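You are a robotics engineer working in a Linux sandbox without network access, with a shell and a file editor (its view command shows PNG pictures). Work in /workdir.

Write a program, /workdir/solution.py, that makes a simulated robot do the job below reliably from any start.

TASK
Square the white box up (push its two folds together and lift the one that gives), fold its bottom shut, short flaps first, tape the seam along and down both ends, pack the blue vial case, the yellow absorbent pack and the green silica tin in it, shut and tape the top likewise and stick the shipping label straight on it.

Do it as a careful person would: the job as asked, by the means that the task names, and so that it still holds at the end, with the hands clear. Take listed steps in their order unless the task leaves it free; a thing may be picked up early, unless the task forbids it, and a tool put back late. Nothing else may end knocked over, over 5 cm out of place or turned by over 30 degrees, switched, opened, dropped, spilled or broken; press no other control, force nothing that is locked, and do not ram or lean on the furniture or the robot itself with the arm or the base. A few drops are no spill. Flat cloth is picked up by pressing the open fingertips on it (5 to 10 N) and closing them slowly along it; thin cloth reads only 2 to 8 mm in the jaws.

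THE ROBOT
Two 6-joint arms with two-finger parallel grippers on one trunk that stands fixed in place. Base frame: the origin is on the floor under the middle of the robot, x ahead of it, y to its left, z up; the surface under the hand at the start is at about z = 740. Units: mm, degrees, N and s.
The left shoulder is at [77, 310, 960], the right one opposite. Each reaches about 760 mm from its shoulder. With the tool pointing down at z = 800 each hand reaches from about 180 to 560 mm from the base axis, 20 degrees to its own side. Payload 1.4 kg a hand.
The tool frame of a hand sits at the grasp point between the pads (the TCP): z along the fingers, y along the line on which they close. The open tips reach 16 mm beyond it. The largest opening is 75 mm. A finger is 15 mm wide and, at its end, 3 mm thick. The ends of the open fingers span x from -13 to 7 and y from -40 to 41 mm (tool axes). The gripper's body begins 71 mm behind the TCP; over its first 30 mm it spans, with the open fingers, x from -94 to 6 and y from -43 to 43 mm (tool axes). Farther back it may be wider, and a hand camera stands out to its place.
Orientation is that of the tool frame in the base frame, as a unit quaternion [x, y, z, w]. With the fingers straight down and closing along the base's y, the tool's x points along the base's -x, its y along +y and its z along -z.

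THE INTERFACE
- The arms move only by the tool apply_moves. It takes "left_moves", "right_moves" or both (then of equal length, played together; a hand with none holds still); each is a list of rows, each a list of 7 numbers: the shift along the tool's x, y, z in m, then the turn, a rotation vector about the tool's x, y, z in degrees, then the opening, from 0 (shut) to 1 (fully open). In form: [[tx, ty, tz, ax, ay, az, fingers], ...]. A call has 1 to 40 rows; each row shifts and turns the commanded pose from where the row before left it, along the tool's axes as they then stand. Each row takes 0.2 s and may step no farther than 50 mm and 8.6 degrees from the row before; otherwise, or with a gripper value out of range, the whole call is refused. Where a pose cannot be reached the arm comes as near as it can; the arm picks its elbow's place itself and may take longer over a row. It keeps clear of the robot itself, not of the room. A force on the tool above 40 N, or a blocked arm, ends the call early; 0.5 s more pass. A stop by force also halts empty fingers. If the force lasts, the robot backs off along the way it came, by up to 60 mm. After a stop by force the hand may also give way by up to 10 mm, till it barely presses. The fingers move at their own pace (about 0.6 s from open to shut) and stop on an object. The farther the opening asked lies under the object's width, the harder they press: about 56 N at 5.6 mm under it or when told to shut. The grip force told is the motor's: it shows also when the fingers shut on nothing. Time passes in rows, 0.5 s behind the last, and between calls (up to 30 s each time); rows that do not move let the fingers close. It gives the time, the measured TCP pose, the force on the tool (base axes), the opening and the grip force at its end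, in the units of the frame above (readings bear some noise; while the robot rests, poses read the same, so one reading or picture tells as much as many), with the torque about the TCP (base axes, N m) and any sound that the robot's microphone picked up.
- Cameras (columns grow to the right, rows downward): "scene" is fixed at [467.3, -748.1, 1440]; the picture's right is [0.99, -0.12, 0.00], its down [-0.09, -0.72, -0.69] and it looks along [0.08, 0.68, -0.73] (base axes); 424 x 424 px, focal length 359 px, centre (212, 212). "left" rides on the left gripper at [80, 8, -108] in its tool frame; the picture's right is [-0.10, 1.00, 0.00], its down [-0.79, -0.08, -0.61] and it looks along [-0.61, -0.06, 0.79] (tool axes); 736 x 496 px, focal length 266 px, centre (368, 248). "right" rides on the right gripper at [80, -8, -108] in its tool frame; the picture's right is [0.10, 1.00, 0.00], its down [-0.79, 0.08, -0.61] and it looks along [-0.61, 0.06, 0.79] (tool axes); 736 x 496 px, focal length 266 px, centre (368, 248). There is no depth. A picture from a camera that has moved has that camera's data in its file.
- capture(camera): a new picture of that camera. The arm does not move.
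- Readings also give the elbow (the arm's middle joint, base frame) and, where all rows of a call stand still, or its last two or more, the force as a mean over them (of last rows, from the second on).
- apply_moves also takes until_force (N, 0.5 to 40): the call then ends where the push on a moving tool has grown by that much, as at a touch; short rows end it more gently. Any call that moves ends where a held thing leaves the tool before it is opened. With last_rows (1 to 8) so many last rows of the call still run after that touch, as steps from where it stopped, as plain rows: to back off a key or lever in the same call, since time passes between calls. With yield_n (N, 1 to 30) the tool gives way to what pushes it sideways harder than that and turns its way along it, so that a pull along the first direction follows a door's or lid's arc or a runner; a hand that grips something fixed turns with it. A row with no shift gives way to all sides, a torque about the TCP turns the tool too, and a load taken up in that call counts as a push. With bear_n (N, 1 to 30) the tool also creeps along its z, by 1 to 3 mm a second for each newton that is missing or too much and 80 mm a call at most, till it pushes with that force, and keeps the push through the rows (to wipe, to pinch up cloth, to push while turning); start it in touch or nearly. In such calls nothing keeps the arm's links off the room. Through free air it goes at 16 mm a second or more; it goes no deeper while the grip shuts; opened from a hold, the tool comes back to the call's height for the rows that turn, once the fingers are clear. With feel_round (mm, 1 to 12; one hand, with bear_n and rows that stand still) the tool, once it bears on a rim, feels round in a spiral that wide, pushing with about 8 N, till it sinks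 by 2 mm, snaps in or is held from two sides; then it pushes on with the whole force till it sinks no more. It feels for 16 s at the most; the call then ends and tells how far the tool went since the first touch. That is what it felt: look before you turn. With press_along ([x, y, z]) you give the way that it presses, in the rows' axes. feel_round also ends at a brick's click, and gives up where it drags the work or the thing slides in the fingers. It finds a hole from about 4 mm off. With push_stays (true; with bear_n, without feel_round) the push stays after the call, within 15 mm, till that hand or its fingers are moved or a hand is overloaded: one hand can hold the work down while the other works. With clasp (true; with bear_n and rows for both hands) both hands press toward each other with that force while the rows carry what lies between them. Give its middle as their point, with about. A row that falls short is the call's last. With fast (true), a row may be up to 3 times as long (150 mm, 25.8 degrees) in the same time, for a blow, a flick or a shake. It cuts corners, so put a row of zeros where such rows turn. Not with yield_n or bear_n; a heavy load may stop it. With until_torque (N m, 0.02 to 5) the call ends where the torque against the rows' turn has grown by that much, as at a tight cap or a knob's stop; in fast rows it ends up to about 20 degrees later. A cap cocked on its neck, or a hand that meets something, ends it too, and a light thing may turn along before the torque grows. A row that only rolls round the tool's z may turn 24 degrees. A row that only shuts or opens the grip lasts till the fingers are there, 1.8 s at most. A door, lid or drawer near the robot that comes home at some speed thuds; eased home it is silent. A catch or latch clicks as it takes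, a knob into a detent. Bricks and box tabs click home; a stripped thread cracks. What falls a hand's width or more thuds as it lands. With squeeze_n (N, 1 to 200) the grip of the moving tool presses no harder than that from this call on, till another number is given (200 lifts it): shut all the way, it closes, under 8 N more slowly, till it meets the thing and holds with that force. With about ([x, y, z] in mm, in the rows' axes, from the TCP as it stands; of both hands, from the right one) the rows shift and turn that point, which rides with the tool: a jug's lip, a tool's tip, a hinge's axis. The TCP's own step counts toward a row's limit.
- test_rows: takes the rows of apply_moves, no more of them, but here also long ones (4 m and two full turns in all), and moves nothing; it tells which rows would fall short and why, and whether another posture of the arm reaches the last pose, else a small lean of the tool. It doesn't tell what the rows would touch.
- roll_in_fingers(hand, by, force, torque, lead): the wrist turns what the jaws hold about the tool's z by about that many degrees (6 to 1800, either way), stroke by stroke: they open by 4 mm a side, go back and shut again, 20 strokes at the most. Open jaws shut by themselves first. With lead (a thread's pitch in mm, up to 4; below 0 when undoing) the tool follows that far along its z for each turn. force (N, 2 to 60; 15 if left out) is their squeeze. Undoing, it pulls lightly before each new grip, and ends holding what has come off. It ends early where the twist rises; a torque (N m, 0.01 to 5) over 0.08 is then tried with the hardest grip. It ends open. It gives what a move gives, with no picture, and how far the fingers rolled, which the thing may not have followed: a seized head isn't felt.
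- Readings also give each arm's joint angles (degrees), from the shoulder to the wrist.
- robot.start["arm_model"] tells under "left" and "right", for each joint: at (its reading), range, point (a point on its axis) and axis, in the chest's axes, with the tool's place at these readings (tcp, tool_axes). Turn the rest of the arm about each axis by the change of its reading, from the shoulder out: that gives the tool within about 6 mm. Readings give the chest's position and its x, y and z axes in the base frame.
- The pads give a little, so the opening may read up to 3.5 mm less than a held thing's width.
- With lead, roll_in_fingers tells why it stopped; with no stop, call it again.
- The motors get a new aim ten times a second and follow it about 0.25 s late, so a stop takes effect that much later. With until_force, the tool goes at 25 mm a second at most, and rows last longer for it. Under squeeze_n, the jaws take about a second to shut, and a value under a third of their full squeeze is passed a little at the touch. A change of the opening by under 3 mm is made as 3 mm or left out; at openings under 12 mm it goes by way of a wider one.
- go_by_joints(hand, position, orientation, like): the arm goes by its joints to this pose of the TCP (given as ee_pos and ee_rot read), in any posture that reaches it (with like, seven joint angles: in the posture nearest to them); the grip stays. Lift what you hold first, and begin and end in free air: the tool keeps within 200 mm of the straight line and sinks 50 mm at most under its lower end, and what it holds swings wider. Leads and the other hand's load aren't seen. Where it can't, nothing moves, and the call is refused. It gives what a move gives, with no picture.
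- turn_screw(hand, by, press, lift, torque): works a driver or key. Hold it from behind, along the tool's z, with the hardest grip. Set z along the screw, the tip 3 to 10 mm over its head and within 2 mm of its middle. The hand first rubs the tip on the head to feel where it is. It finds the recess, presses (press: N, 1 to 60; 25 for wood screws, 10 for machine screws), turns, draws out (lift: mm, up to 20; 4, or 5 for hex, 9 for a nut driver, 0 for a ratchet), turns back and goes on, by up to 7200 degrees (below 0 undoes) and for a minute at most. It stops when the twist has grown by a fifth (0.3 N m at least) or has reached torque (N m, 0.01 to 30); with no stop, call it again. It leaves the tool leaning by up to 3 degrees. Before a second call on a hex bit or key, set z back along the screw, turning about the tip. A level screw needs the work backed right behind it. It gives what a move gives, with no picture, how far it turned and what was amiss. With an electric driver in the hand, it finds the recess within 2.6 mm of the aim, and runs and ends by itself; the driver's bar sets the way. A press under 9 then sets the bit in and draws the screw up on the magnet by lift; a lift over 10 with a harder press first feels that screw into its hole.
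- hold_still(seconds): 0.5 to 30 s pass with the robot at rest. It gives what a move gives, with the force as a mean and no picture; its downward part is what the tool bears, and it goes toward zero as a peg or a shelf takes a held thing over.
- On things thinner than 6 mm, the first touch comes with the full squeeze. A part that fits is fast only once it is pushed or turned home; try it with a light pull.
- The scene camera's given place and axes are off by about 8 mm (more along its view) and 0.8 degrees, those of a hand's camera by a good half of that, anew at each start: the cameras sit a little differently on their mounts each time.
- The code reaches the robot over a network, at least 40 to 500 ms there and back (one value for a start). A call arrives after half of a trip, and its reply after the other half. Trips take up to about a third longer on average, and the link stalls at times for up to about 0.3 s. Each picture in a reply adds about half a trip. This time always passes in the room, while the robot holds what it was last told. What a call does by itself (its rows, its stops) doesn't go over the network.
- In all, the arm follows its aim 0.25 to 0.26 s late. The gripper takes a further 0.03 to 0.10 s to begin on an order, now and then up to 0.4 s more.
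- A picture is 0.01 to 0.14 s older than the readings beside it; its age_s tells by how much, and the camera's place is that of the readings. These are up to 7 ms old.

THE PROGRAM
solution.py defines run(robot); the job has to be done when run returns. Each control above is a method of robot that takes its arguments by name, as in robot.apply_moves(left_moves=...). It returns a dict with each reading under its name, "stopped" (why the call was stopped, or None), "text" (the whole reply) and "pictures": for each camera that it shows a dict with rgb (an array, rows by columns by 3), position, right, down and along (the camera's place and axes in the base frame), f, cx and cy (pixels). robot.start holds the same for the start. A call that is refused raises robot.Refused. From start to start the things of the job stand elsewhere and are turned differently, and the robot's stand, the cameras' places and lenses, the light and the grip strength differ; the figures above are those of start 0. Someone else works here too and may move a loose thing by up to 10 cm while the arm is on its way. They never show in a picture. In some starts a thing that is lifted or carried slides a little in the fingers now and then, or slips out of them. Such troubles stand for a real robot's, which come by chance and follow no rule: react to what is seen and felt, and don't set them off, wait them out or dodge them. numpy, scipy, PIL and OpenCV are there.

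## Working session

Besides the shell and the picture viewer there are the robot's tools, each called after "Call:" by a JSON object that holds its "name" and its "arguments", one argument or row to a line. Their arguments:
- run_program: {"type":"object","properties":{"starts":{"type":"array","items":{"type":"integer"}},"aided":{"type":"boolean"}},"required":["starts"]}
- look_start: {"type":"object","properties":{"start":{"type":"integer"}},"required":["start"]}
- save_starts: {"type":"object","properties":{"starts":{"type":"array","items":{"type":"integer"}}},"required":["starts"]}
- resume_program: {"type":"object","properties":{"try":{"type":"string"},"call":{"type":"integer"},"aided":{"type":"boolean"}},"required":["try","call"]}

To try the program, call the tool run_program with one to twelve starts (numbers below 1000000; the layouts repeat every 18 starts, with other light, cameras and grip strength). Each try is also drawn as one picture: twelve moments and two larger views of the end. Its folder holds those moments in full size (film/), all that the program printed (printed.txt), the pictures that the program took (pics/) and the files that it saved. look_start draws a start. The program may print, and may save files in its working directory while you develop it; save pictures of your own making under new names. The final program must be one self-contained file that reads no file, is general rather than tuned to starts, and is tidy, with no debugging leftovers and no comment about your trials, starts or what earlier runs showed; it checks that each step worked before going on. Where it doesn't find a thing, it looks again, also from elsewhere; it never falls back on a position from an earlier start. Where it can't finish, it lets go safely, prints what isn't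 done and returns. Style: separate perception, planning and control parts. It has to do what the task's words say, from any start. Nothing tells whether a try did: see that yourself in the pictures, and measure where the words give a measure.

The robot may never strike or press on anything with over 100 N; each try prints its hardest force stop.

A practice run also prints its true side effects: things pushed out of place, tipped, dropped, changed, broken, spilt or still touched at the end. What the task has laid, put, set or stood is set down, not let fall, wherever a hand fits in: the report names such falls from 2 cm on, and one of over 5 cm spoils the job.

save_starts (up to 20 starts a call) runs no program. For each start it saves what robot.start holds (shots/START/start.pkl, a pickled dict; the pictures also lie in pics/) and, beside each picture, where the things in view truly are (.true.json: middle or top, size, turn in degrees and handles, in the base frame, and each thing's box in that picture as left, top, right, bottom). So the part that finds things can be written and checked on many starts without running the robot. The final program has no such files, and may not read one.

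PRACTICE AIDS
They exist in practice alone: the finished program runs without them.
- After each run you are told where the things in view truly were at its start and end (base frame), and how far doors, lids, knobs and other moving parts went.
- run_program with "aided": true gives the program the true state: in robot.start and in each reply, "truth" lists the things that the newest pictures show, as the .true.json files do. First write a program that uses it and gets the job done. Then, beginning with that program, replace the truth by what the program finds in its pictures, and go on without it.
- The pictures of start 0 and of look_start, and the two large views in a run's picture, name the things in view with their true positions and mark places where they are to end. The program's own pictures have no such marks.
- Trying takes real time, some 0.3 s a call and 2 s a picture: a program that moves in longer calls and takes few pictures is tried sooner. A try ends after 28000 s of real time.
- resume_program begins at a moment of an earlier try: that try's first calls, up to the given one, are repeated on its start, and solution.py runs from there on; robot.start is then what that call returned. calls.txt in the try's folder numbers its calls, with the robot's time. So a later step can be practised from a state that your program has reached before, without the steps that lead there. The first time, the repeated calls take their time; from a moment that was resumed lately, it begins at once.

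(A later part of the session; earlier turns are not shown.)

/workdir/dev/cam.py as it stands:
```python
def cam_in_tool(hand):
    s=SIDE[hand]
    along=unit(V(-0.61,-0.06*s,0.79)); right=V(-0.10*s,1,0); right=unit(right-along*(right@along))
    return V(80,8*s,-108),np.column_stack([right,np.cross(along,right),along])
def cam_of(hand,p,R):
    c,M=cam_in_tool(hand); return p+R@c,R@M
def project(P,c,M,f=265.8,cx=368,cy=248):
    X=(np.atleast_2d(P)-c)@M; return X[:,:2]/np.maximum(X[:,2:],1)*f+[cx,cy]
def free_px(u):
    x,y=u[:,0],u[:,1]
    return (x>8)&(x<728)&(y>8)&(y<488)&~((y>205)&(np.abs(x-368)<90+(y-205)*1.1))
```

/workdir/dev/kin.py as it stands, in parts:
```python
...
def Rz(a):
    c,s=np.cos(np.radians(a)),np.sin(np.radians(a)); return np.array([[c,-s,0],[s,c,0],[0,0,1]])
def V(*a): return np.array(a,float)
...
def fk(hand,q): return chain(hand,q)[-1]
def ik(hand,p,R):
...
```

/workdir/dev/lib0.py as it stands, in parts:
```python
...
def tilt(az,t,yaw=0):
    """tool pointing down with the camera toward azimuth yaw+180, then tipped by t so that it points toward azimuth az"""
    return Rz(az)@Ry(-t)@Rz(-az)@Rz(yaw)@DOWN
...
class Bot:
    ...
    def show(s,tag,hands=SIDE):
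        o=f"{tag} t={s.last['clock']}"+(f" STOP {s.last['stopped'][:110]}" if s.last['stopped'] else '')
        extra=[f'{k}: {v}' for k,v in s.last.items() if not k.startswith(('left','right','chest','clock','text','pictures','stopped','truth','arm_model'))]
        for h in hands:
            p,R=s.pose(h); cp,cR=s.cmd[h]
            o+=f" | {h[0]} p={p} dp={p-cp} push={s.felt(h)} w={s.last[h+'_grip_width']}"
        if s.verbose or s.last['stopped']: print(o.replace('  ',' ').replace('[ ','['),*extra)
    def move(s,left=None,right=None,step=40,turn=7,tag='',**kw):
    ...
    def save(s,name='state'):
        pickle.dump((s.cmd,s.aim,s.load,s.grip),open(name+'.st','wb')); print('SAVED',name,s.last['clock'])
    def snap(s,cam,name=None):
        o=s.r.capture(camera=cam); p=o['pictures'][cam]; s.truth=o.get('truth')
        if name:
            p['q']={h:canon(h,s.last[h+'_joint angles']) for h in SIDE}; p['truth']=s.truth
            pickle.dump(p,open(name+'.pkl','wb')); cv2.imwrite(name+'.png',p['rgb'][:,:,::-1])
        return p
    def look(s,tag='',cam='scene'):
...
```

View /workdir/start0/pics/000_scene.png

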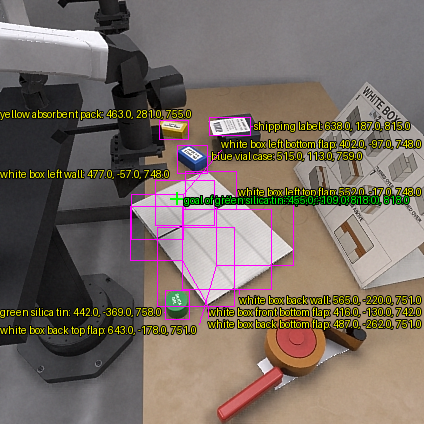

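```bash
cd /workdir; cat dev/e1.py; ls runs runs/012_start4; cat runs/012_start4/calls.txt | cut -c1-150; cat runs/012_start4/printed.txt | cut -c1-260; cat dev/m.py
```

```text
def run(robot):
    b=Bot(robot)
    RL=tilt(-90,30,0); RR=tilt(70,37,0)
    T=b.look(); y=T['white box back wall']['centre'][1]+150; x=T['white box back wall']['centre'][0]
    L=V(x,y+110,754); Rr=V(x,y-260,759)
    b.verbose=False
    b.move(left=(L+V(0,18,20),RL,0),right=(Rr+V(0,-22,20),RR,0),tag='near')
    b.move(left=(L+V(0,18,-1),RL,0),right=(Rr+V(0,-20,0),RR,0),step=4,tag='down')
    b.move(left=(L+V(0,9,-1),RL,0),right=(Rr+V(0,-12,0),RR,0),step=3,tag='in')
    F=20
    b.move(left=(None,None,0,V(0,-F,-1)),right=(None,None,0,V(0,F,0)),tag='push')
    b.verbose=True
    def arc(a): return V(x,y-110-150*np.cos(np.radians(a))-12,754+150*np.sin(np.radians(a)))
    for a,F in ((12,15),(25,8),(45,3),(65,0),(80,0),(90,0),(100,0)):
        b.move(left=(None,None,0,V(0,-F,-1)),right=(arc(a),RR,0,V(0,F,0)),step=6,tag=f'a{a}')
        b.look()
    b.save()
    for a in (90,80,70,60,50,40):
        b.move(right=(arc(a)+V(0,0,-8),RR,0),step=6,tag=f'a{a}')
        b.look()
runs:
002_start4
003_start4
004_start4
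005_start4
006_start4
007_start4
008_start4
009_start4
010_start4
011_start4
012_start4

runs/012_start4:
calls.txt
film
film.png
pics
printed.txt
s01.pkl
s01.png
s02.pkl
s02.png
s03.pkl
s03.png
s04.pkl
s04.png
s05.pkl
s05.png
s06.pkl
s06.png
s07.pkl
s07.png
s08.pkl
s08.png
s09.pkl
s09.png
s10.pkl
s10.png
s11.pkl
s11.png
s12.pkl
s12.png
s13.pkl
s13.png
s14.pkl
s14.png
solution.py
state.st
1 1.8 s apply_moves
2 2.9 s apply_moves
3 4.3 s apply_moves
4 6.6 s apply_moves
5 7.9 s apply_moves
6 9.7 s apply_moves
7 9.9 s capture
8 11.8 s apply_moves
9 13.1 s apply_moves
10 13.3 s capture
11 14.2 s apply_moves
12 16.1 s apply_moves
13 17.4 s apply_moves
14 19.4 s apply_moves
15 21.2 s apply_moves
16 21.4 s capture
17 23.5 s apply_moves
18 23.7 s capture
19 26.2 s apply_moves
20 26.4 s capture
21 28.9 s apply_moves
22 29.1 s capture
23 31.2 s apply_moves
24 31.4 s capture
25 33.2 s apply_moves
26 33.3 s capture
27 35.1 s apply_moves
28 35.2 s capture
29 37.0 s apply_moves
30 37.1 s capture
31 38.9 s apply_moves
32 39.1 s capture
33 40.8 s apply_moves
34 41.0 s capture
35 42.7 s apply_moves
36 42.9 s capture
37 44.6 s apply_moves
38 44.8 s capture
39 46.6 s apply_moves
40 46.7 s capture
   [1] box [503, -51, 742] yaw -90 tilt 0; bw=178[503, -201, 751] gun [529, -446, 769] yaw 10 tilt 0; lw=2 rw=2
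a12 t=21.2 | l p=[502.7 59.8 754.7] dp=[-0.3 -8.2 1.7] push=[0.3 -10.5  1.3] w=0.0 | r p=[500.4 -311.2 784.8] dp=[-2.6 8.5 -0.4] push=[-0.1 9.2 4.3] w=0.0
   [2] box [504, -50, 742] yaw -90 tilt 0; bw=168[504, -197, 776] gun [529, -446, 769] yaw 10 tilt 0; lw=12 rw=12
a25 t=23.5 | l p=[503.  62. 753.9] dp=[-0. -6.  0.9] push=[0.6 -4.9 0.6] w=0.0 | r p=[503. -306.8 815.6] dp=[-0.  2.2 -1.8] push=[-0.8 5.1 2.9] w=0.0
   [3] box [505, -50, 749] yaw -90 tilt 4; bw=165[505, -192, 800] gun [529, -446, 769] yaw 10 tilt 0; lw=15 rw=15
a45 t=26.2 | l p=[503.  63.5 753.3] dp=[-0. -4.5 0.3] push=[0.5 -0.4 0.6] w=0.0 | r p=[505.3 -285.4 854.4] dp=[2.3 -6.3 -5.7] push=[0. 3.8 2.8] w=0.0
   [4] box [506, -50, 747] yaw -90 tilt 3; bw=146[506, -170, 840] lw=34 rw=34
a65 t=28.9 | l p=[503.3 64.4 753.4] dp=[0.3 -3.6 0.4] push=[0.6 2.2 -0.2] w=0.0 | r p=[504.8 -241.2 886.1] dp=[1.8 -4.8 -3.8] push=[-0.1 0.6 1.3] w=0.0
   [5] box [506, -51, 743] yaw -90 tilt 0; bw=119[506, -125, 877] lw=61 rw=61
a80 t=31.2 | l p=[503.3 64.4 753.5] dp=[0.3 -3.6 0.5] push=[0.5 2.3 -0.3] w=0.0 | r p=[503.7 -201.7 901.4] dp=[0.7 -2.7 -0.3] push=[0.6 1.1 -1.7] w=0.0
   [6] box [505, -52, 743] yaw -90 tilt 0; bw=102[505, -85, 893] lw=78 rw=78
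a90 t=33.2 | l p=[503.3 64.4 753.5] dp=[0.3 -3.6 0.5] push=[0.5 2.3 -0.3] w=0.0 | r p=[504.2 -175.2 905. ] dp=[1.2 -2.2 1. ] push=[1.1 2.1 -2.7] w=0.0
   [7] box [506, -52, 743] yaw -90 tilt 1; bw=92[506, -58, 897] lw=88 rw=88
a100 t=35.1 | l p=[503.3 64.7 753.5] dp=[0.3 -3.3 0.5] push=[0.5 2.2 -0.4] w=0.0 | r p=[503.6 -149.9 904. ] dp=[0.6 -2.9 2.3] push=[1.6 3.7 -4.5] w=0.0
   [8] box [506, -54, 743] yaw -90 tilt 1; bw=81[506, -34, 896] ltf=1 lw=99 rw=99
SAVED state 35.1
a90 t=37.0 | r p=[504.6 -168.  903.6] dp=[1.6 5. 7.6] push=[1.3 0.4 -5.4] w=0.0
   [9] box [506, -54, 742] yaw -90 tilt 0; bw=88[506, -48, 895] ltf=1 lw=92 rw=92
a80 t=38.9 | r p=[504.2 -193.5 901.4] dp=[1.2 5.5 7.7] push=[1.  0.1 -5.2] w=0.0
   [10] box [506, -54, 742] yaw -90 tilt 0; bw=98[506, -75, 894] ltf=1 lw=82 rw=82
a70 t=40.8 | r p=[504.4 -221.  893.8] dp=[1.4 3.3 6.8] push=[1.2 1.4 -5.7] w=0.0
   [11] box [506, -52, 742] yaw -90 tilt 0; bw=110[506, -103, 886] ltf=1 lw=70 rw=70
a60 t=42.7 | r p=[504.7 -247.1 880.3] dp=[1.7 0.9 4.4] push=[0.4 1.3 -4.4] w=0.0
   [12] box [506, -51, 742] yaw -90 tilt 0; bw=122[506, -130, 873] ltf=1 lw=58 rw=58
a50 t=44.6 | r p=[504.8 -269.2 864. ] dp=[1.8 0.2 3. ] push=[0.2 1.3 -3.2] w=0.0
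   [13] box [506, -51, 742] yaw -90 tilt 0; bw=133[506, -152, 856] ltf=1 lw=47 rw=47
a40 t=46.6 | r p=[504. -288.  843.4] dp=[1. -0.1 1. ] push=[0.1 0.4 -1.2] w=0.0
   [14] box [506, -50, 742] yaw -90 tilt 0; bw=143[506, -170, 836] ltf=1 lw=37 rw=37
import sys, cv2, numpy as np
# montage: m.py out cols scale [r] files...
out,cols,scale=sys.argv[1],int(sys.argv[2]),float(sys.argv[3]); fs=sys.argv[4:]
flip=fs[0]=='r'
if flip: fs=fs[1:]
ims=[]
for f in fs:
    im=cv2.imread(f)
    if flip and im.shape[1]!=im.shape[0]: im=im[::-1,::-1].copy()
    im=cv2.resize(im,None,fx=scale,fy=scale,interpolation=cv2.INTER_AREA if scale<1 else cv2.INTER_CUBIC)
    cv2.putText(im,f.split('/')[-1][:-4],(4,14),cv2.FONT_HERSHEY_SIMPLEX,0.5,(0,255,255),1)
    ims.append(im)
h=max(i.shape[0] for i in ims); w=max(i.shape[1] for i in ims)
rows=(len(ims)+cols-1)//cols
M=np.zeros((rows*h,cols*w,3),np.uint8)
for k,i in enumerate(ims): M[k//cols*h:k//cols*h+i.shape[0],k%cols*w:k%cols*w+i.shape[1]]=i
cv2.imwrite('/workdir/v/'+out+'.png',M)
```

```bash
cd /workdir; cat shots/4/*scene*.true.json | python3 -c "
import json,sys
d=json.load(sys.stdin)
T=d if isinstance(d,list) else d['things']
for t in T: print({k:v for k,v in t.items() if k!='box'})
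if isinstance(d,dict): print([k for k in d])
"; ls shots/4
```

```text
pics
start.pklcat: 'shots/4/*scene*.true.json': No such file or directory
Traceback (most recent call last):
  File "<string>", line 3, in <module>
    d=json.load(sys.stdin)
json.decoder.JSONDecodeError: Expecting value: line 1 column 1 (char 0)
```

```bash
cd /workdir; ls shots/4/pics; cat shots/4/pics/*scene*true.json | python3 -c "
import json,sys
d=json.load(sys.stdin)
T=d if isinstance(d,list) else d['things']
for t in T: print({k:v for k,v in t.items() if k!='box'})
if isinstance(d,dict): print([k for k in d])
"; ls runs/012_start4/film; ls v
```

```text
000_left.json
000_left.png
000_left.true.json
000_right.json
000_right.png
000_right.true.json
000_scene.json
000_scene.png
000_scene.true.json
{'name': 'white box', 'centre': [495.0, -25.0, 742.0], 'size': [220.0, 101.0, 4.0], 'yaw': -90.0, 'tilt': 0, 'foot_top_z': [740.0, 744.0]}
{'name': 'blue vial case', 'centre': [490.0, 277.0, 759.0], 'size': [85.0, 50.0, 38.0], 'yaw': 91.0, 'tilt': 0, 'foot_top_z': [740.0, 778.0]}
{'name': 'white box inside', 'top': [450.0, -25.0, 818.0], 'size': [208.0, 138.0], 'yaw': -90.0}
{'name': 'yellow absorbent pack', 'centre': [490.0, 149.0, 755.0], 'size': [90.0, 52.0, 30.0], 'yaw': -100.0, 'tilt': 0, 'foot_top_z': [740.0, 770.0]}
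{'name': 'green silica tin', 'centre': [400.0, -365.0, 758.0], 'size': [48.0, 48.0, 36.0], 'yaw': -90.0, 'tilt': 0, 'foot_top_z': [740.0, 776.0]}
{'name': 'shipping label', 'centre': [615.0, 240.0, 815.0], 'size': [76.0, 114.0, 0.0], 'yaw': -90.0, 'tilt': 0, 'foot_top_z': [814.0, 816.0]}
{'name': 'white box back bottom flap', 'centre': [406.0, -175.0, 751.0], 'handles': [[376.0, -211.0, 751.0]], 'moves': 'turns', 'axis': [0.0, -1.0, 0.0], 'pivot': [444.0, -175.0, 751.0], 'now': 0.0, 'shut_open': [90.0, 0.0]}
{'name': 'white box right bottom flap', 'centre': [410.0, -210.0, 744.0], 'handles': [[380.0, -186.0, 744.0]], 'moves': 'turns', 'axis': [0.0, 1.0, -0.03], 'pivot': [448.0, -210.0, 744.0], 'now': -0.0, 'shut_open': [90.0, 0.0]}
{'name': 'white box front bottom flap', 'centre': [406.0, -25.0, 742.0], 'handles': [[376.0, 11.0, 742.0]], 'moves': 'turns', 'axis': [0.0, 1.0, 0.0], 'pivot': [444.0, -25.0, 742.0], 'now': 0.0, 'shut_open': [90.0, 0.0]}
{'name': 'white box left bottom flap', 'centre': [410.0, 10.0, 748.0], 'handles': [[380.0, -14.0, 749.0]], 'moves': 'turns', 'axis': [0.0, -1.0, 0.03], 'pivot': [448.0, 10.0, 748.0], 'now': 0.0, 'shut_open': [90.0, 0.0]}
{'name': 'white box back wall', 'centre': [495.0, -175.0, 751.0], 'moves': 'turns', 'axis': [-1.0, 0.0, 0.0], 'pivot': [495.0, -285.0, 749.0], 'now': 178.0, 'shut_open': [90.0, 0.0]}
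{'name': 'white box left wall', 'centre': [495.0, 10.0, 748.0], 'moves': 'turns', 'axis': [-1.0, 0.0, 0.0], 'pivot': [495.0, -65.0, 749.0], 'now': 2.0, 'shut_open': [90.0, 0.0]}
{'name': 'white box right wall', 'centre': [495.0, -210.0, 744.0], 'moves': 'turns', 'axis': [-1.0, 0.0, 0.0], 'pivot': [495.0, -135.0, 743.0], 'now': 2.0, 'shut_open': [90.0, 0.0]}
{'name': 'label feeder', 'centre': [641.0, 240.0, 777.0], 'size': [120.0, 118.0, 75.0], 'yaw': -90.0, 'tilt': 0, 'foot_top_z': [740.0, 815.0]}
{'name': 'white box left top flap', 'centre': [580.0, 10.0, 748.0], 'handles': [[610.0, 10.0, 748.0]], 'moves': 'turns', 'axis': [0.0, 1.0, -0.03], 'pivot': [542.0, 10.0, 748.0], 'now': 0.0, 'shut_open': [90.0, 0.0]}
{'name': 'white box back top flap', 'centre': [584.0, -175.0, 751.0], 'handles': [[614.0, -175.0, 751.0]], 'moves': 'turns', 'axis': [0.0, 1.0, 0.0], 'pivot': [546.0, -175.0, 751.0], 'now': 0.0, 'shut_open': [90.0, 0.0]}
['time_s', 'things']
00_12s.png
01_13s.png
02_21s.png
03_24s.png
04_29s.png
05_31s.png
06_35s.png
07_37s.png
08_41s.png
09_43s.png
10_47s.png
11_47s.png
a.png
b.png
scenes0.png
scenes1.png
```

View /workdir/runs/012_start4/film.png

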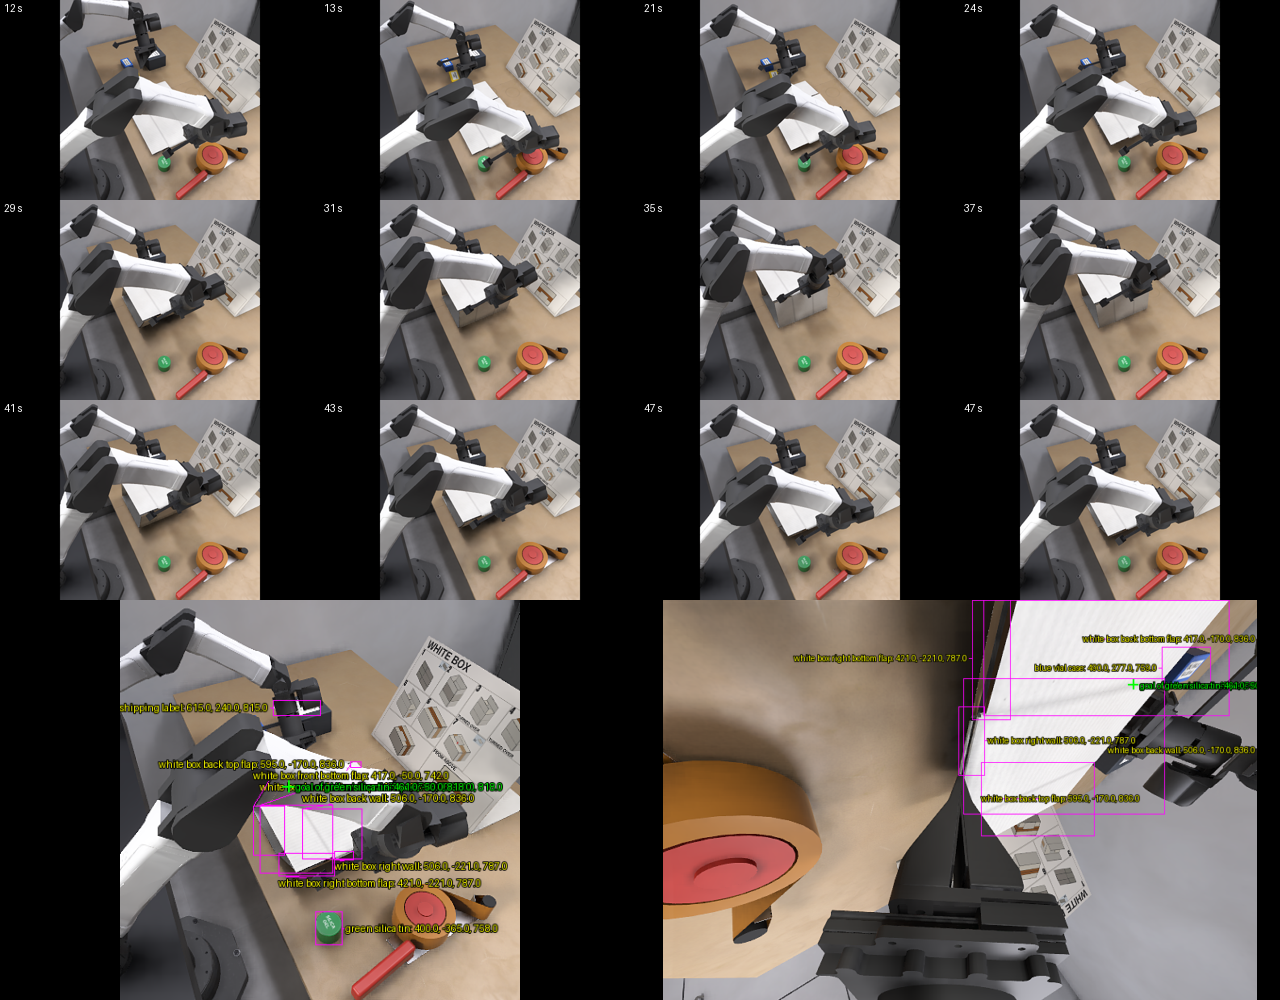

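```bash
cd /workdir/dev; python3 - <<'E'
s=open('lib0.py').read()
s=s.replace("    def snap(s,cam,name=None):","""    def restore(s,path):
        s.cmd,s.aim,s.load,s.grip=pickle.load(open('/workdir/runs/'+path+'.st','rb'))
    def snap(s,cam,name=None):""")
open('lib0.py','w').write(s)
E
cat > e2.py <<'E'
def run(robot):
    b=Bot(robot); b.restore('012_start4/state'); b.verbose=False
    RL=tilt(-90,30,0); RR=tilt(70,37,0)
    x=503;y=-51
    def arc(a): return V(x,y-110-150*np.cos(np.radians(a))-12,754+150*np.sin(np.radians(a)))
    # release: hand goes right and up
    b.move(right=[(arc(100)+V(0,-30,25),RR,0),(arc(100)+V(0,-170,40),RR,0)],step=8,tag='away')
    b.look()
    robot.hold_still(seconds=10); b.look()
    robot.hold_still(seconds=20); b.look()
    b.save()
E
./mk e2.py
```

```text
(no output)
```

Call:
{"name": "resume_program", "arguments": {
  "try": "runs/012_start4",
  "call": 27,
  "aided": true
}}

```text
start 4: the program ran to its end; ended at 72 s after 6 calls; force stops 0; side effects: none; picture: runs/013_start4/film.png
truly, at the start (base frame, mm): white box middle [495.0, -25.0, 742.0], turned -90.0 degrees; blue vial case middle [490.0, 277.0, 759.0], turned 91.0 degrees; white box inside top [450.0, -25.0, 818.0], turned -90.0 degrees; yellow absorbent pack middle [490.0, 149.0, 755.0], turned -100.0 degrees; green silica tin middle [400.0, -365.0, 758.0], turned -90.0 degrees; shipping label middle [615.0, 240.0, 815.0], turned -90.0 degrees; white box back bottom flap middle [406.0, -175.0, 751.0], turned to 0.0 degrees (shut 90.0, open 0.0); white box right bottom flap middle [410.0, -210.0, 744.0], turned to -0.0 degrees (shut 90.0, open 0.0); white box front bottom flap middle [406.0, -25.0, 742.0], turned to 0.0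 degrees (shut 90.0, open 0.0); white box left bottom flap middle [410.0, 10.0, 748.0], turned to 0.0 degrees (shut 90.0, open 0.0); white box back wall middle [495.0, -175.0, 751.0], turned to 178.0 degrees (shut 90.0, open 0.0); white box left wall middle [495.0, 10.0, 748.0], turned to 2.0 degrees (shut 90.0, open 0.0); white box right wall middle [495.0, -210.0, 744.0], turned to 2.0 degrees (shut 90.0, open 0.0); label feeder middle [641.0, 240.0, 777.0], turned -90.0 degrees; white box left top flap middle [580.0, 10.0, 748.0], turned to 0.0 degrees (shut 90.0, open 0.0); white box back top flap middle [584.0, -175.0, 751.0], turned to 0.0 degrees (shut 90.0, open 0.0)
truly, at the end (base frame, mm): white box middle [505.0, -52.0, 742.0], turned -90.0 degrees; blue vial case middle [490.0, 277.0, 759.0], turned 91.0 degrees; white box inside top [461.0, -52.0, 819.0], turned -90.0 degrees; yellow absorbent pack middle [490.0, 149.0, 755.0], turned -100.0 degrees; green silica tin middle [400.0, -365.0, 758.0], turned -90.0 degrees; shipping label middle [615.0, 240.0, 815.0], turned -90.0 degrees; white box left wall middle [505.0, 1.0, 793.0], turned to 39.1 degrees (shut 90.0, open 0.0); white box left top flap middle [590.0, 0.0, 792.0], turned to 1.0 degrees (shut 90.0, open 0.0); white box left bottom flap middle [420.0, 1.0, 793.0], turned to 0.0 degrees (shut 90.0, open 0.0); white box front top flap middle [594.0, -52.0, 742.0], turned to 0.0 degrees (shut 90.0, open 0.0); white box front bottom flap middle [416.0, -52.0, 742.0], turned to -0.0 degrees (shut 90.0, open 0.0); white box right wall middle [505.0, -222.0, 790.0], turned to 39.1 degrees (shut 90.0, open 0.0); white box back wall middle [505.0, -169.0, 840.0], turned to 140.9 degrees (shut 90.0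, open 0.0); white box right bottom flap middle [420.0, -222.0, 789.0], turned to -0.0 degrees (shut 90.0, open 0.0); white box back bottom flap middle [416.0, -169.0, 840.0], turned to 0.0 degrees (shut 90.0, open 0.0); white box right top flap middle [590.0, -222.0, 789.0], turned to -0.0 degrees (shut 90.0, open 0.0)
truly, parts that move: white box back bottom flap turns from 90 (shut) to 0 (open) degrees: 0 at the start, 0 to 0 on the way, 0 at the end; white box right bottom flap turns from 90 (shut) to 0 (open) degrees: -0 at the start, -0 to -0 on the way, -0 at the end; white box front bottom flap turns from 90 (shut) to 0 (open) degrees: 0 at the start, 0 to 0 on the way, -0 at the end; white box left bottom flap turns from 90 (shut) to 0 (open) degrees: 0 at the start, 0 to 0 on the way, 0 at the end; white box back wall turns from 90 (shut) to 0 (open) degrees: 178 at the start, 81.4 to 178 on the way, 140.9 at the end; white box left wall turns from 90 (shut) to 0 (open) degrees: 2 at the start, 2 to 98.6 on the way, 39.1 at the end; white box right wall turns from 90 (shut) to 0 (open) degrees: 2 at the start, 2 to 98.6 on the way, 39.1 at the end; white box left top flap turns from 90 (shut) to 0 (open) degrees: 0 at the start, 0 to 1 on the way, 1 at the end
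   [1] box [505, -52, 742] yaw -90 tilt 0; bw=141[505, -169, 840] ltf=1 lw=39 rw=39
   [2] box [505, -52, 742] yaw -90 tilt 0; bw=141[505, -169, 840] ltf=1 lw=39 rw=39
   [3] box [505, -52, 742] yaw -90 tilt 0; bw=141[505, -169, 840] ltf=1 lw=39 rw=39
SAVED state 40.4
```

```bash
cd /workdir/dev; cat > e2.py <<'E'
def run(robot):
    b=Bot(robot); b.restore('012_start4/state'); b.verbose=False
    RL=tilt(-90,30,0); RR=tilt(70,37,0)
    x=503;y=-51
    def arc(a): return V(x,y-110-150*np.cos(np.radians(a))-12,754+150*np.sin(np.radians(a)))
    # left hand presses the front bottom flap from the robot's side
    b.move(right=(arc(85),RR,0),step=8)
    RL2=tilt(-45,50,-45)
    b.move(left=[(V(x,y+135,790),RL,0),(V(340,y+135,800),RL2,0),(V(350,y+80,790),RL2,0),(V(378,y+60,770),RL2,0)],step=20,tag='round')
    b.move(left=(V(378,y+60,753),RL2,0,V(0,0,-6)),step=2,tag='press'); b.show('press')
    b.look()
    for top in (115,130,145,160):
        b.move(right=[(arc(a)+V(0,0,max(0,a-100)*0.15),RR,0) for a in range(90,top+1,5)],step=8); b.show('over')
        b.look()
        b.move(right=[(arc(a)+V(0,-5,5),RR,0) for a in range(top,40,-10)],step=15)
        b.look()
        b.move(right=[(arc(a),RR,0) for a in range(50,90,5)],step=8)
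E
./mk e2.py
```

```text
(no output)
```

Call:
{"name": "resume_program", "arguments": {
  "try": "runs/012_start4",
  "call": 27,
  "aided": true
}}

```text
start 4: the program ran to its end; ended at 98 s after 24 calls; force stops 0; side effects: parcel left is still touched; picture: runs/014_start4/film.png
truly, at the start (base frame, mm): white box middle [495.0, -25.0, 742.0], turned -90.0 degrees; blue vial case middle [490.0, 277.0, 759.0], turned 91.0 degrees; white box inside top [450.0, -25.0, 818.0], turned -90.0 degrees; yellow absorbent pack middle [490.0, 149.0, 755.0], turned -100.0 degrees; green silica tin middle [400.0, -365.0, 758.0], turned -90.0 degrees; shipping label middle [615.0, 240.0, 815.0], turned -90.0 degrees; white box back bottom flap middle [406.0, -175.0, 751.0], turned to 0.0 degrees (shut 90.0, open 0.0); white box right bottom flap middle [410.0, -210.0, 744.0], turned to -0.0 degrees (shut 90.0, open 0.0); white box front bottom flap middle [406.0, -25.0, 742.0], turned to 0.0 degrees (shut 90.0, open 0.0); white box left bottom flap middle [410.0, 10.0, 748.0], turned to 0.0 degrees (shut 90.0, open 0.0); white box back wall middle [495.0, -175.0, 751.0], turned to 178.0 degrees (shut 90.0, open 0.0); white box left wall middle [495.0, 10.0, 748.0], turned to 2.0 degrees (shut 90.0, open 0.0); white box right wall middle [495.0, -210.0, 744.0], turned to 2.0 degrees (shut 90.0, open 0.0); label feeder middle [641.0, 240.0, 777.0], turned -90.0 degrees; white box left top flap middle [580.0, 10.0, 748.0], turned to 0.0 degrees (shut 90.0, open 0.0); white box back top flap middle [584.0, -175.0, 751.0], turned to 0.0 degrees (shut 90.0, open 0.0)
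truly, at the end (base frame, mm): white box middle [441.0, -62.0, 742.0], turned -55.0 degrees; blue vial case middle [490.0, 277.0, 759.0], turned 91.0 degrees; white box inside top [404.0, -88.0, 818.0], turned -55.0 degrees; yellow absorbent pack middle [490.0, 149.0, 755.0], turned -100.0 degrees; green silica tin middle [400.0, -365.0, 758.0], turned -90.0 degrees; shipping label middle [615.0, 240.0, 815.0], turned -90.0 degrees; white box left wall middle [421.0, -34.0, 748.0], turned to 2.0 degrees (shut 90.0, open 0.0); white box left bottom flap middle [351.0, -83.0, 748.0], turned to -0.0 degrees (shut 90.0, open 0.0); white box left top flap middle [490.0, 15.0, 748.0], turned to -0.0 degrees (shut 90.0, open 0.0); white box front bottom flap middle [368.0, -114.0, 742.0], turned to 0.3 degrees (shut 90.0, open 0.0); white box front top flap middle [513.0, -11.0, 742.0], turned to 0.3 degrees (shut 90.0, open 0.0); white box back wall middle [528.0, -185.0, 751.0], turned to 178.0 degrees (shut 90.0, open 0.0); white box back bottom flap middle [455.0, -236.0, 751.0], turned to 0.0 degrees (shut 90.0, open 0.0); white box back top flap middle [600.0, -133.0, 751.0], turned to 0.0 degrees (shut 90.0, open 0.0); red tape gun middle [529.0, -446.0, 769.0], turned 10.0 degrees; label feeder middle [641.0, 240.0, 777.0], turned -90.0 degrees
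truly, parts that move: white box back bottom flap turns from 90 (shut) to 0 (open) degrees: 0 at the start, 0 to 0 on the way, 0 at the end; white box right bottom flap turns from 90 (shut) to 0 (open) degrees: -0 at the start, -0 to -0 on the way, -0 at the end; white box front bottom flap turns from 90 (shut) to 0 (open) degrees: 0 at the start, 0 to 0.7 on the way, 0.3 at the end; white box left bottom flap turns from 90 (shut) to 0 (open) degrees: 0 at the start, 0 to 0.1 on the way, -0 at the end; white box back wall turns from 90 (shut) to 0 (open) degrees: 178 at the start, 81.4 to 178 on the way, 178 at the end; white box left wall turns from 90 (shut) to 0 (open) degrees: 2 at the start, 2 to 98.6 on the way, 2 at the end; white box right wall turns from 90 (shut) to 0 (open) degrees: 2 at the start, 2 to 98.6 on the way, 2 at the end; white box left top flap turns from 90 (shut) to 0 (open) degrees: 0 at the start, 0 to 1 on the way, -0 at the end
   [1] box [441, -62, 742] yaw -55 tilt 0; bw=178[527, -185, 751] lw=2 rw=2
   [2] box [441, -62, 742] yaw -55 tilt 0; bw=178[527, -185, 751] lw=2 rw=2
   [3] box [441, -62, 742] yaw -55 tilt 0; bw=178[527, -185, 751] gun [529, -446, 769] yaw 10 tilt 0; lw=2 rw=2
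   [4] box [441, -62, 742] yaw -55 tilt 0; bw=178[527, -185, 751] lw=2 rw=2
   [5] box [441, -62, 742] yaw -55 tilt 0; bw=178[527, -185, 751] gun [529, -446, 769] yaw 10 tilt 0; lw=2 rw=2
   [6] box [441, -62, 742] yaw -55 tilt 0; bw=178[528, -185, 751] lw=2 rw=2
   [7] box [441, -62, 742] yaw -55 tilt 0; bw=178[528, -185, 751] gun [529, -446, 769] yaw 10 tilt 0; lw=2 rw=2
   [8] box [441, -62, 742] yaw -55 tilt 0; bw=178[528, -185, 751] lw=2 rw=2
   [9] box [441, -62, 742] yaw -55 tilt 0; bw=178[528, -185, 751] gun [529, -446, 769] yaw 10 tilt 0; lw=2 rw=2
```

View /workdir/runs/014_start4/film.png

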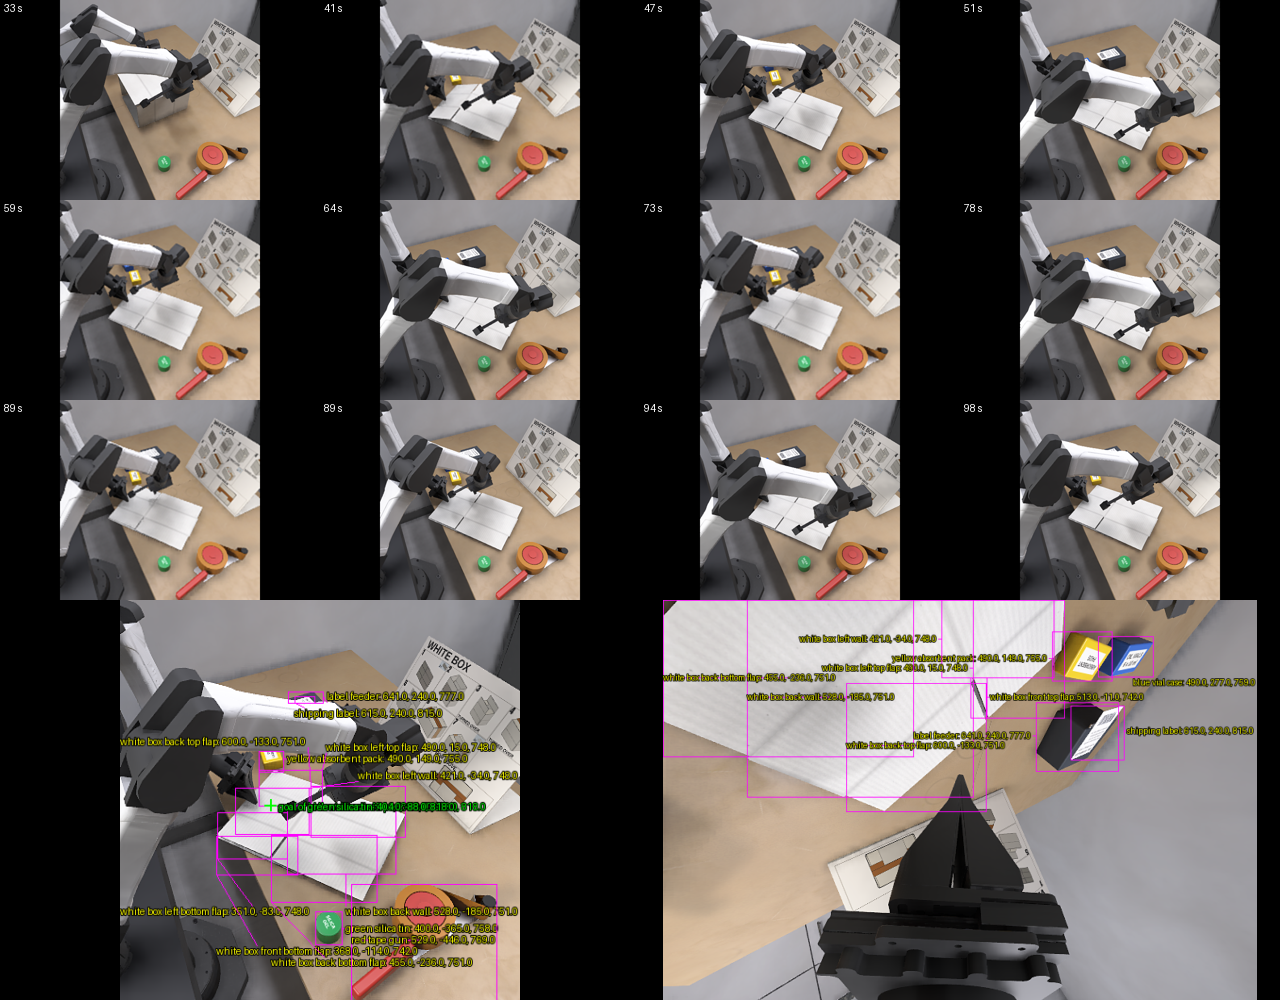

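```bash
cd /workdir; head -12 runs/014_start4/printed.txt | cut -c1-260; tail -25 runs/014_start4/calls.txt | head -8
```

```text
   [1] box [441, -62, 742] yaw -55 tilt 0; bw=178[527, -185, 751] lw=2 rw=2
   [2] box [441, -62, 742] yaw -55 tilt 0; bw=178[527, -185, 751] lw=2 rw=2
   [3] box [441, -62, 742] yaw -55 tilt 0; bw=178[527, -185, 751] gun [529, -446, 769] yaw 10 tilt 0; lw=2 rw=2
   [4] box [441, -62, 742] yaw -55 tilt 0; bw=178[527, -185, 751] lw=2 rw=2
   [5] box [441, -62, 742] yaw -55 tilt 0; bw=178[527, -185, 751] gun [529, -446, 769] yaw 10 tilt 0; lw=2 rw=2
   [6] box [441, -62, 742] yaw -55 tilt 0; bw=178[528, -185, 751] lw=2 rw=2
   [7] box [441, -62, 742] yaw -55 tilt 0; bw=178[528, -185, 751] gun [529, -446, 769] yaw 10 tilt 0; lw=2 rw=2
   [8] box [441, -62, 742] yaw -55 tilt 0; bw=178[528, -185, 751] lw=2 rw=2
   [9] box [441, -62, 742] yaw -55 tilt 0; bw=178[528, -185, 751] gun [529, -446, 769] yaw 10 tilt 0; lw=2 rw=2
27 35.1 s apply_moves
28 36.8 s apply_moves
29 41.0 s apply_moves
30 43.5 s apply_moves
31 43.6 s capture
32 46.8 s apply_moves
33 47.0 s capture
34 50.7 s apply_moves
```

```bash
cd /workdir; for d in runs/00[2-5]*; do echo $d; ls $d | tr '\n' ' '; echo; done; cat dev/top.py; cat dev/camerr.py
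```

```text
runs/002_start4
pics 
runs/003_start4
calls.txt card1.pkl card1.png card2.pkl card2.png card3.pkl card3.png film film.png gun1.pkl gun1.png gun2.pkl gun2.png label1.pkl label1.png pics printed.txt scene1.pkl scene1.png solution.py 
runs/004_start4
calls.txt film film.png g4.pkl g4.png g5.pkl g5.png g7.pkl g7.png g8.pkl g8.png g9.pkl g9.png l3.pkl l3.png pics printed.txt solution.py 
runs/005_start4
calib.pkl calls.txt film film.png hand0.pkl hand0.png hand0q.pkl hand1.pkl hand1.png hand1q.pkl hand2.pkl hand2.png hand2q.pkl hand3.pkl hand3.png hand3q.pkl hand4.pkl hand4.png hand4q.pkl hand5.pkl hand5.png hand5q.pkl pics printed.txt solution.py 
import pickle, cv2, json, numpy as np
from kin import *
exec(open('cam.py').read())
from camerr import campose
S=4.0
def topview(p,z=742):
    xs=np.arange(1000,100,-S); ys=np.arange(700,-700,-S)
    P=np.stack(np.broadcast_arrays(xs[:,None],ys[None,:],z),-1).reshape(-1,3)
    u=project(P,*campose(p),p['f'],p['cx'],p['cy']).reshape(len(xs),len(ys),2).astype(np.float32)-0.5
    return cv2.remap(p['rgb'][:,:,::-1],u[...,0],u[...,1],cv2.INTER_LINEAR)
px=lambda P:np.c_[(700-P[:,1])/S,(1000-P[:,0])/S].astype(np.int32)
ims=[]
for i in range(18):
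    s=pickle.load(open(f'../shots/{i}/start.pkl','rb')); im=topview(s['pictures']['scene']).copy()
    for c in ['scene','right','left']:
        for t in json.load(open(f'../shots/{i}/pics/000_{c}.true.json'))['things']:
            if 'size' in t and 'centre' in t:
                P=np.array([t['centre']+Rz(t['yaw'])@(np.array(t['size'])/2*[a,b,0]) for a,b in((1,1),(1,-1),(-1,-1),(-1,1))]); cv2.polylines(im,[px(P)],True,(0,255,255),1)
    for x in (300,500,700): cv2.line(im,*map(tuple,px(np.array([[x,30],[x,-30]]))),(0,0,255),1)
    cv2.line(im,*map(tuple,px(np.array([[100,0],[1000,0]]))),(0,0,255),1)
    cv2.putText(im,str(i),(4,14),0,0.5,(0,255,0),2); ims.append(im)
ims+=[im*0]*2
cv2.imwrite('../v/a.png',np.vstack([np.hstack(ims[i:i+4]) for i in range(0,20,4)]))
import json, pickle, numpy as np
from kin import *
from scipy.optimize import least_squares
np.set_printoptions(precision=1,suppress=True,linewidth=200)
def corners(t):
    c=np.array(t['centre']); s=np.array(t['size'])/2
    return np.array([c+Rz(t['yaw'])@(s*[i,j,k]) for i in(-1,1) for j in(-1,1) for k in(-1,1)])
def campose(p):
    M=np.column_stack([p['right'],p['down'],p['along']]); return np.array(p['position'],float),Rot.from_matrix(M).as_matrix()
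def proj(P,c,R,p):
    X=(P-c)@R; return X[:,:2]/X[:,2:]*p['f']+[p['cx'],p['cy']]
if __name__=='__main__':
  for i in [0,4,6,12]:
    for cam in ['scene','right','left']:
        p=json.load(open(f'../shots/{i}/pics/000_{cam}.json')); c,R=campose(p)
        for t in json.load(open(f'../shots/{i}/pics/000_{cam}.true.json'))['things']:
            if 'box' in t and 'size' in t:
                u=proj(corners(t),c,R,p); print(i,cam,t['name'],t['box'],np.r_[u.min(0),u.max(0)]-t['box'])
```

```bash
cd /workdir; python3 dev/m.py a 2 1 r runs/003_start4/gun1.png runs/004_start4/g4.png runs/004_start4/g5.png runs/004_start4/g7.png runs/004_start4/g8.png runs/004_start4/g9.png
```

```text
(no output)
```

View /workdir/v/a.png

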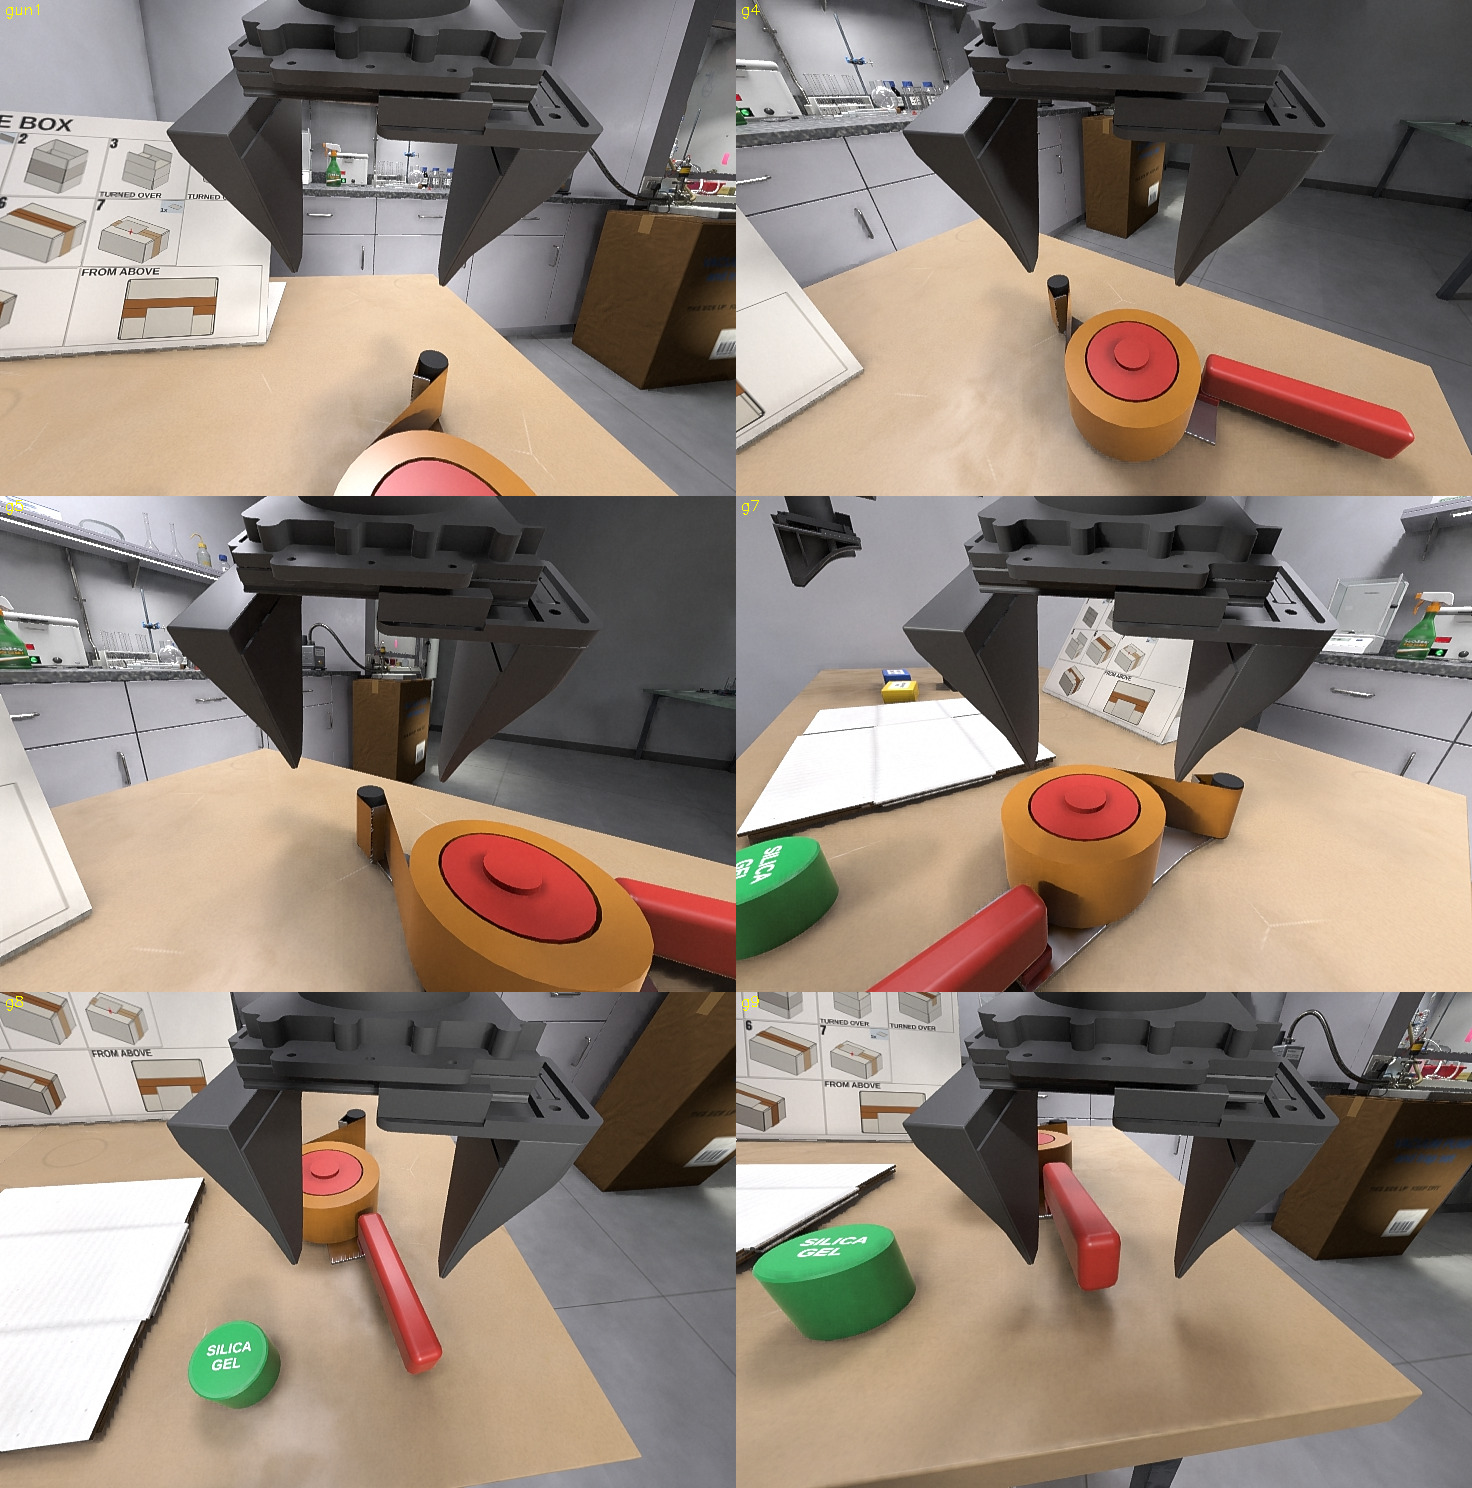

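```bash
cd /workdir/dev; cat > ortho.py <<'E'
# ortho.py: rectified views of hand pictures on a horizontal plane (start 4 calibration)
import pickle, cv2, sys, numpy as np
from kin import *
exec(open('cam.py').read())
OFF={'left':V(0.4,0.68,-0.7,1.25,0.5,-4.24),'right':V(0.3,-0.23,0.88,-1.73,0.71,2.89)}
CS={'left':(V(4.2,-0.4,-5.2),V(0.39,0.93,-1.16)),'right':(V(0.7,1.0,-1.9),V(-0.58,-0.54,-0.34))}
def truecam(pic,hand):
    M=Rot.from_matrix(np.column_stack([pic['right'],pic['down'],pic['along']])).as_matrix(); c=np.array(pic['position'],float)
    c0,M0=cam_in_tool(hand); R=M@M0.T; p=c-R@c0
    p,R=fk(hand,ik(hand,p,R)+OFF[hand])
    return p+R@(c0+CS[hand][0]),R@M0@Rot.from_rotvec(np.radians(CS[hand][1])).as_matrix()
E
grep -n "shift\|rotvec" calba3.py | head -20; python3 - <<'E'
import pickle
p=pickle.load(open('/workdir/runs/004_start4/g5.pkl','rb')); print({k:v for k,v in p.items() if k not in('rgb','truth')})
E
```

```text
21:    d=np.array([np.r_[cp[i][9][1].T@(cp[i][3]-cp[i][9][0]),np.degrees(Rot.from_matrix((cp[i][9][1]@cam_in_tool(hand)[1]).T@cp[i][4]).as_rotvec())] for i in idx]); print(d.mean(0),d.std(0))
26:            p,R=fk(hand,q); c,M=cam_of(hand,p,R); c=c+R@x[6:9]; M=M@Rot.from_rotvec(np.radians(x[9:12])).as_matrix()
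27:            o.append(np.r_[C2[i]-c,w*np.degrees(Rot.from_matrix(M2[i]@M.T).as_rotvec())])
{'position': array([ 559.8, -289.6,  901.9]), 'right': array([ 0.8186,  0.5715, -0.0575]), 'down': array([ 0.2175, -0.2158,  0.9519]), 'along': array([ 0.5316, -0.7917, -0.3009]), 'f': 265.8, 'cx': 368.0, 'cy': 248.0, 'age_s': 0.031}
```

```bash
cd /workdir/dev; cat > gunortho.py <<'E'
from ortho import *
S=0.3
ims=[]
for f,z in (('003_start4/gun2',795),('004_start4/g4',795),('004_start4/g5',795),('004_start4/g7',795),('004_start4/g7',784),('004_start4/g4',784)):
    p=pickle.load(open(f'../runs/{f}.pkl','rb')); c,M=truecam(p,'right')
    us=np.arange(-170,170,0.5); vs=np.arange(80,-80,-0.5)
    P=np.stack(np.broadcast_arrays(us[None,:],vs[:,None],0),-1).reshape(-1,3)@Rz(10).T+V(529,-446,z)
    u=project(P,c,M).reshape(len(vs),len(us),2).astype(np.float32)-0.5
    im=cv2.remap(p['rgb'][:,:,::-1],u[...,0],u[...,1],cv2.INTER_CUBIC)
    for a in range(-150,151,50): cv2.line(im,(int((a+170)*2),0),(int((a+170)*2),319),(255,255,0),1)
    for a in range(-50,51,50): cv2.line(im,(0,int((80-a)*2)),(679,int((80-a)*2)),(255,255,0),1)
    cv2.putText(im,f'{f} z={z} cam {c.round()}',(4,14),0,0.45,(0,255,255),1)
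    ims.append(im)
cv2.imwrite('../v/a.png',np.vstack([np.hstack(ims[i:i+2]) for i in (0,2,4)]))
E
python3 gunortho.py
```

```text
(no output)
```

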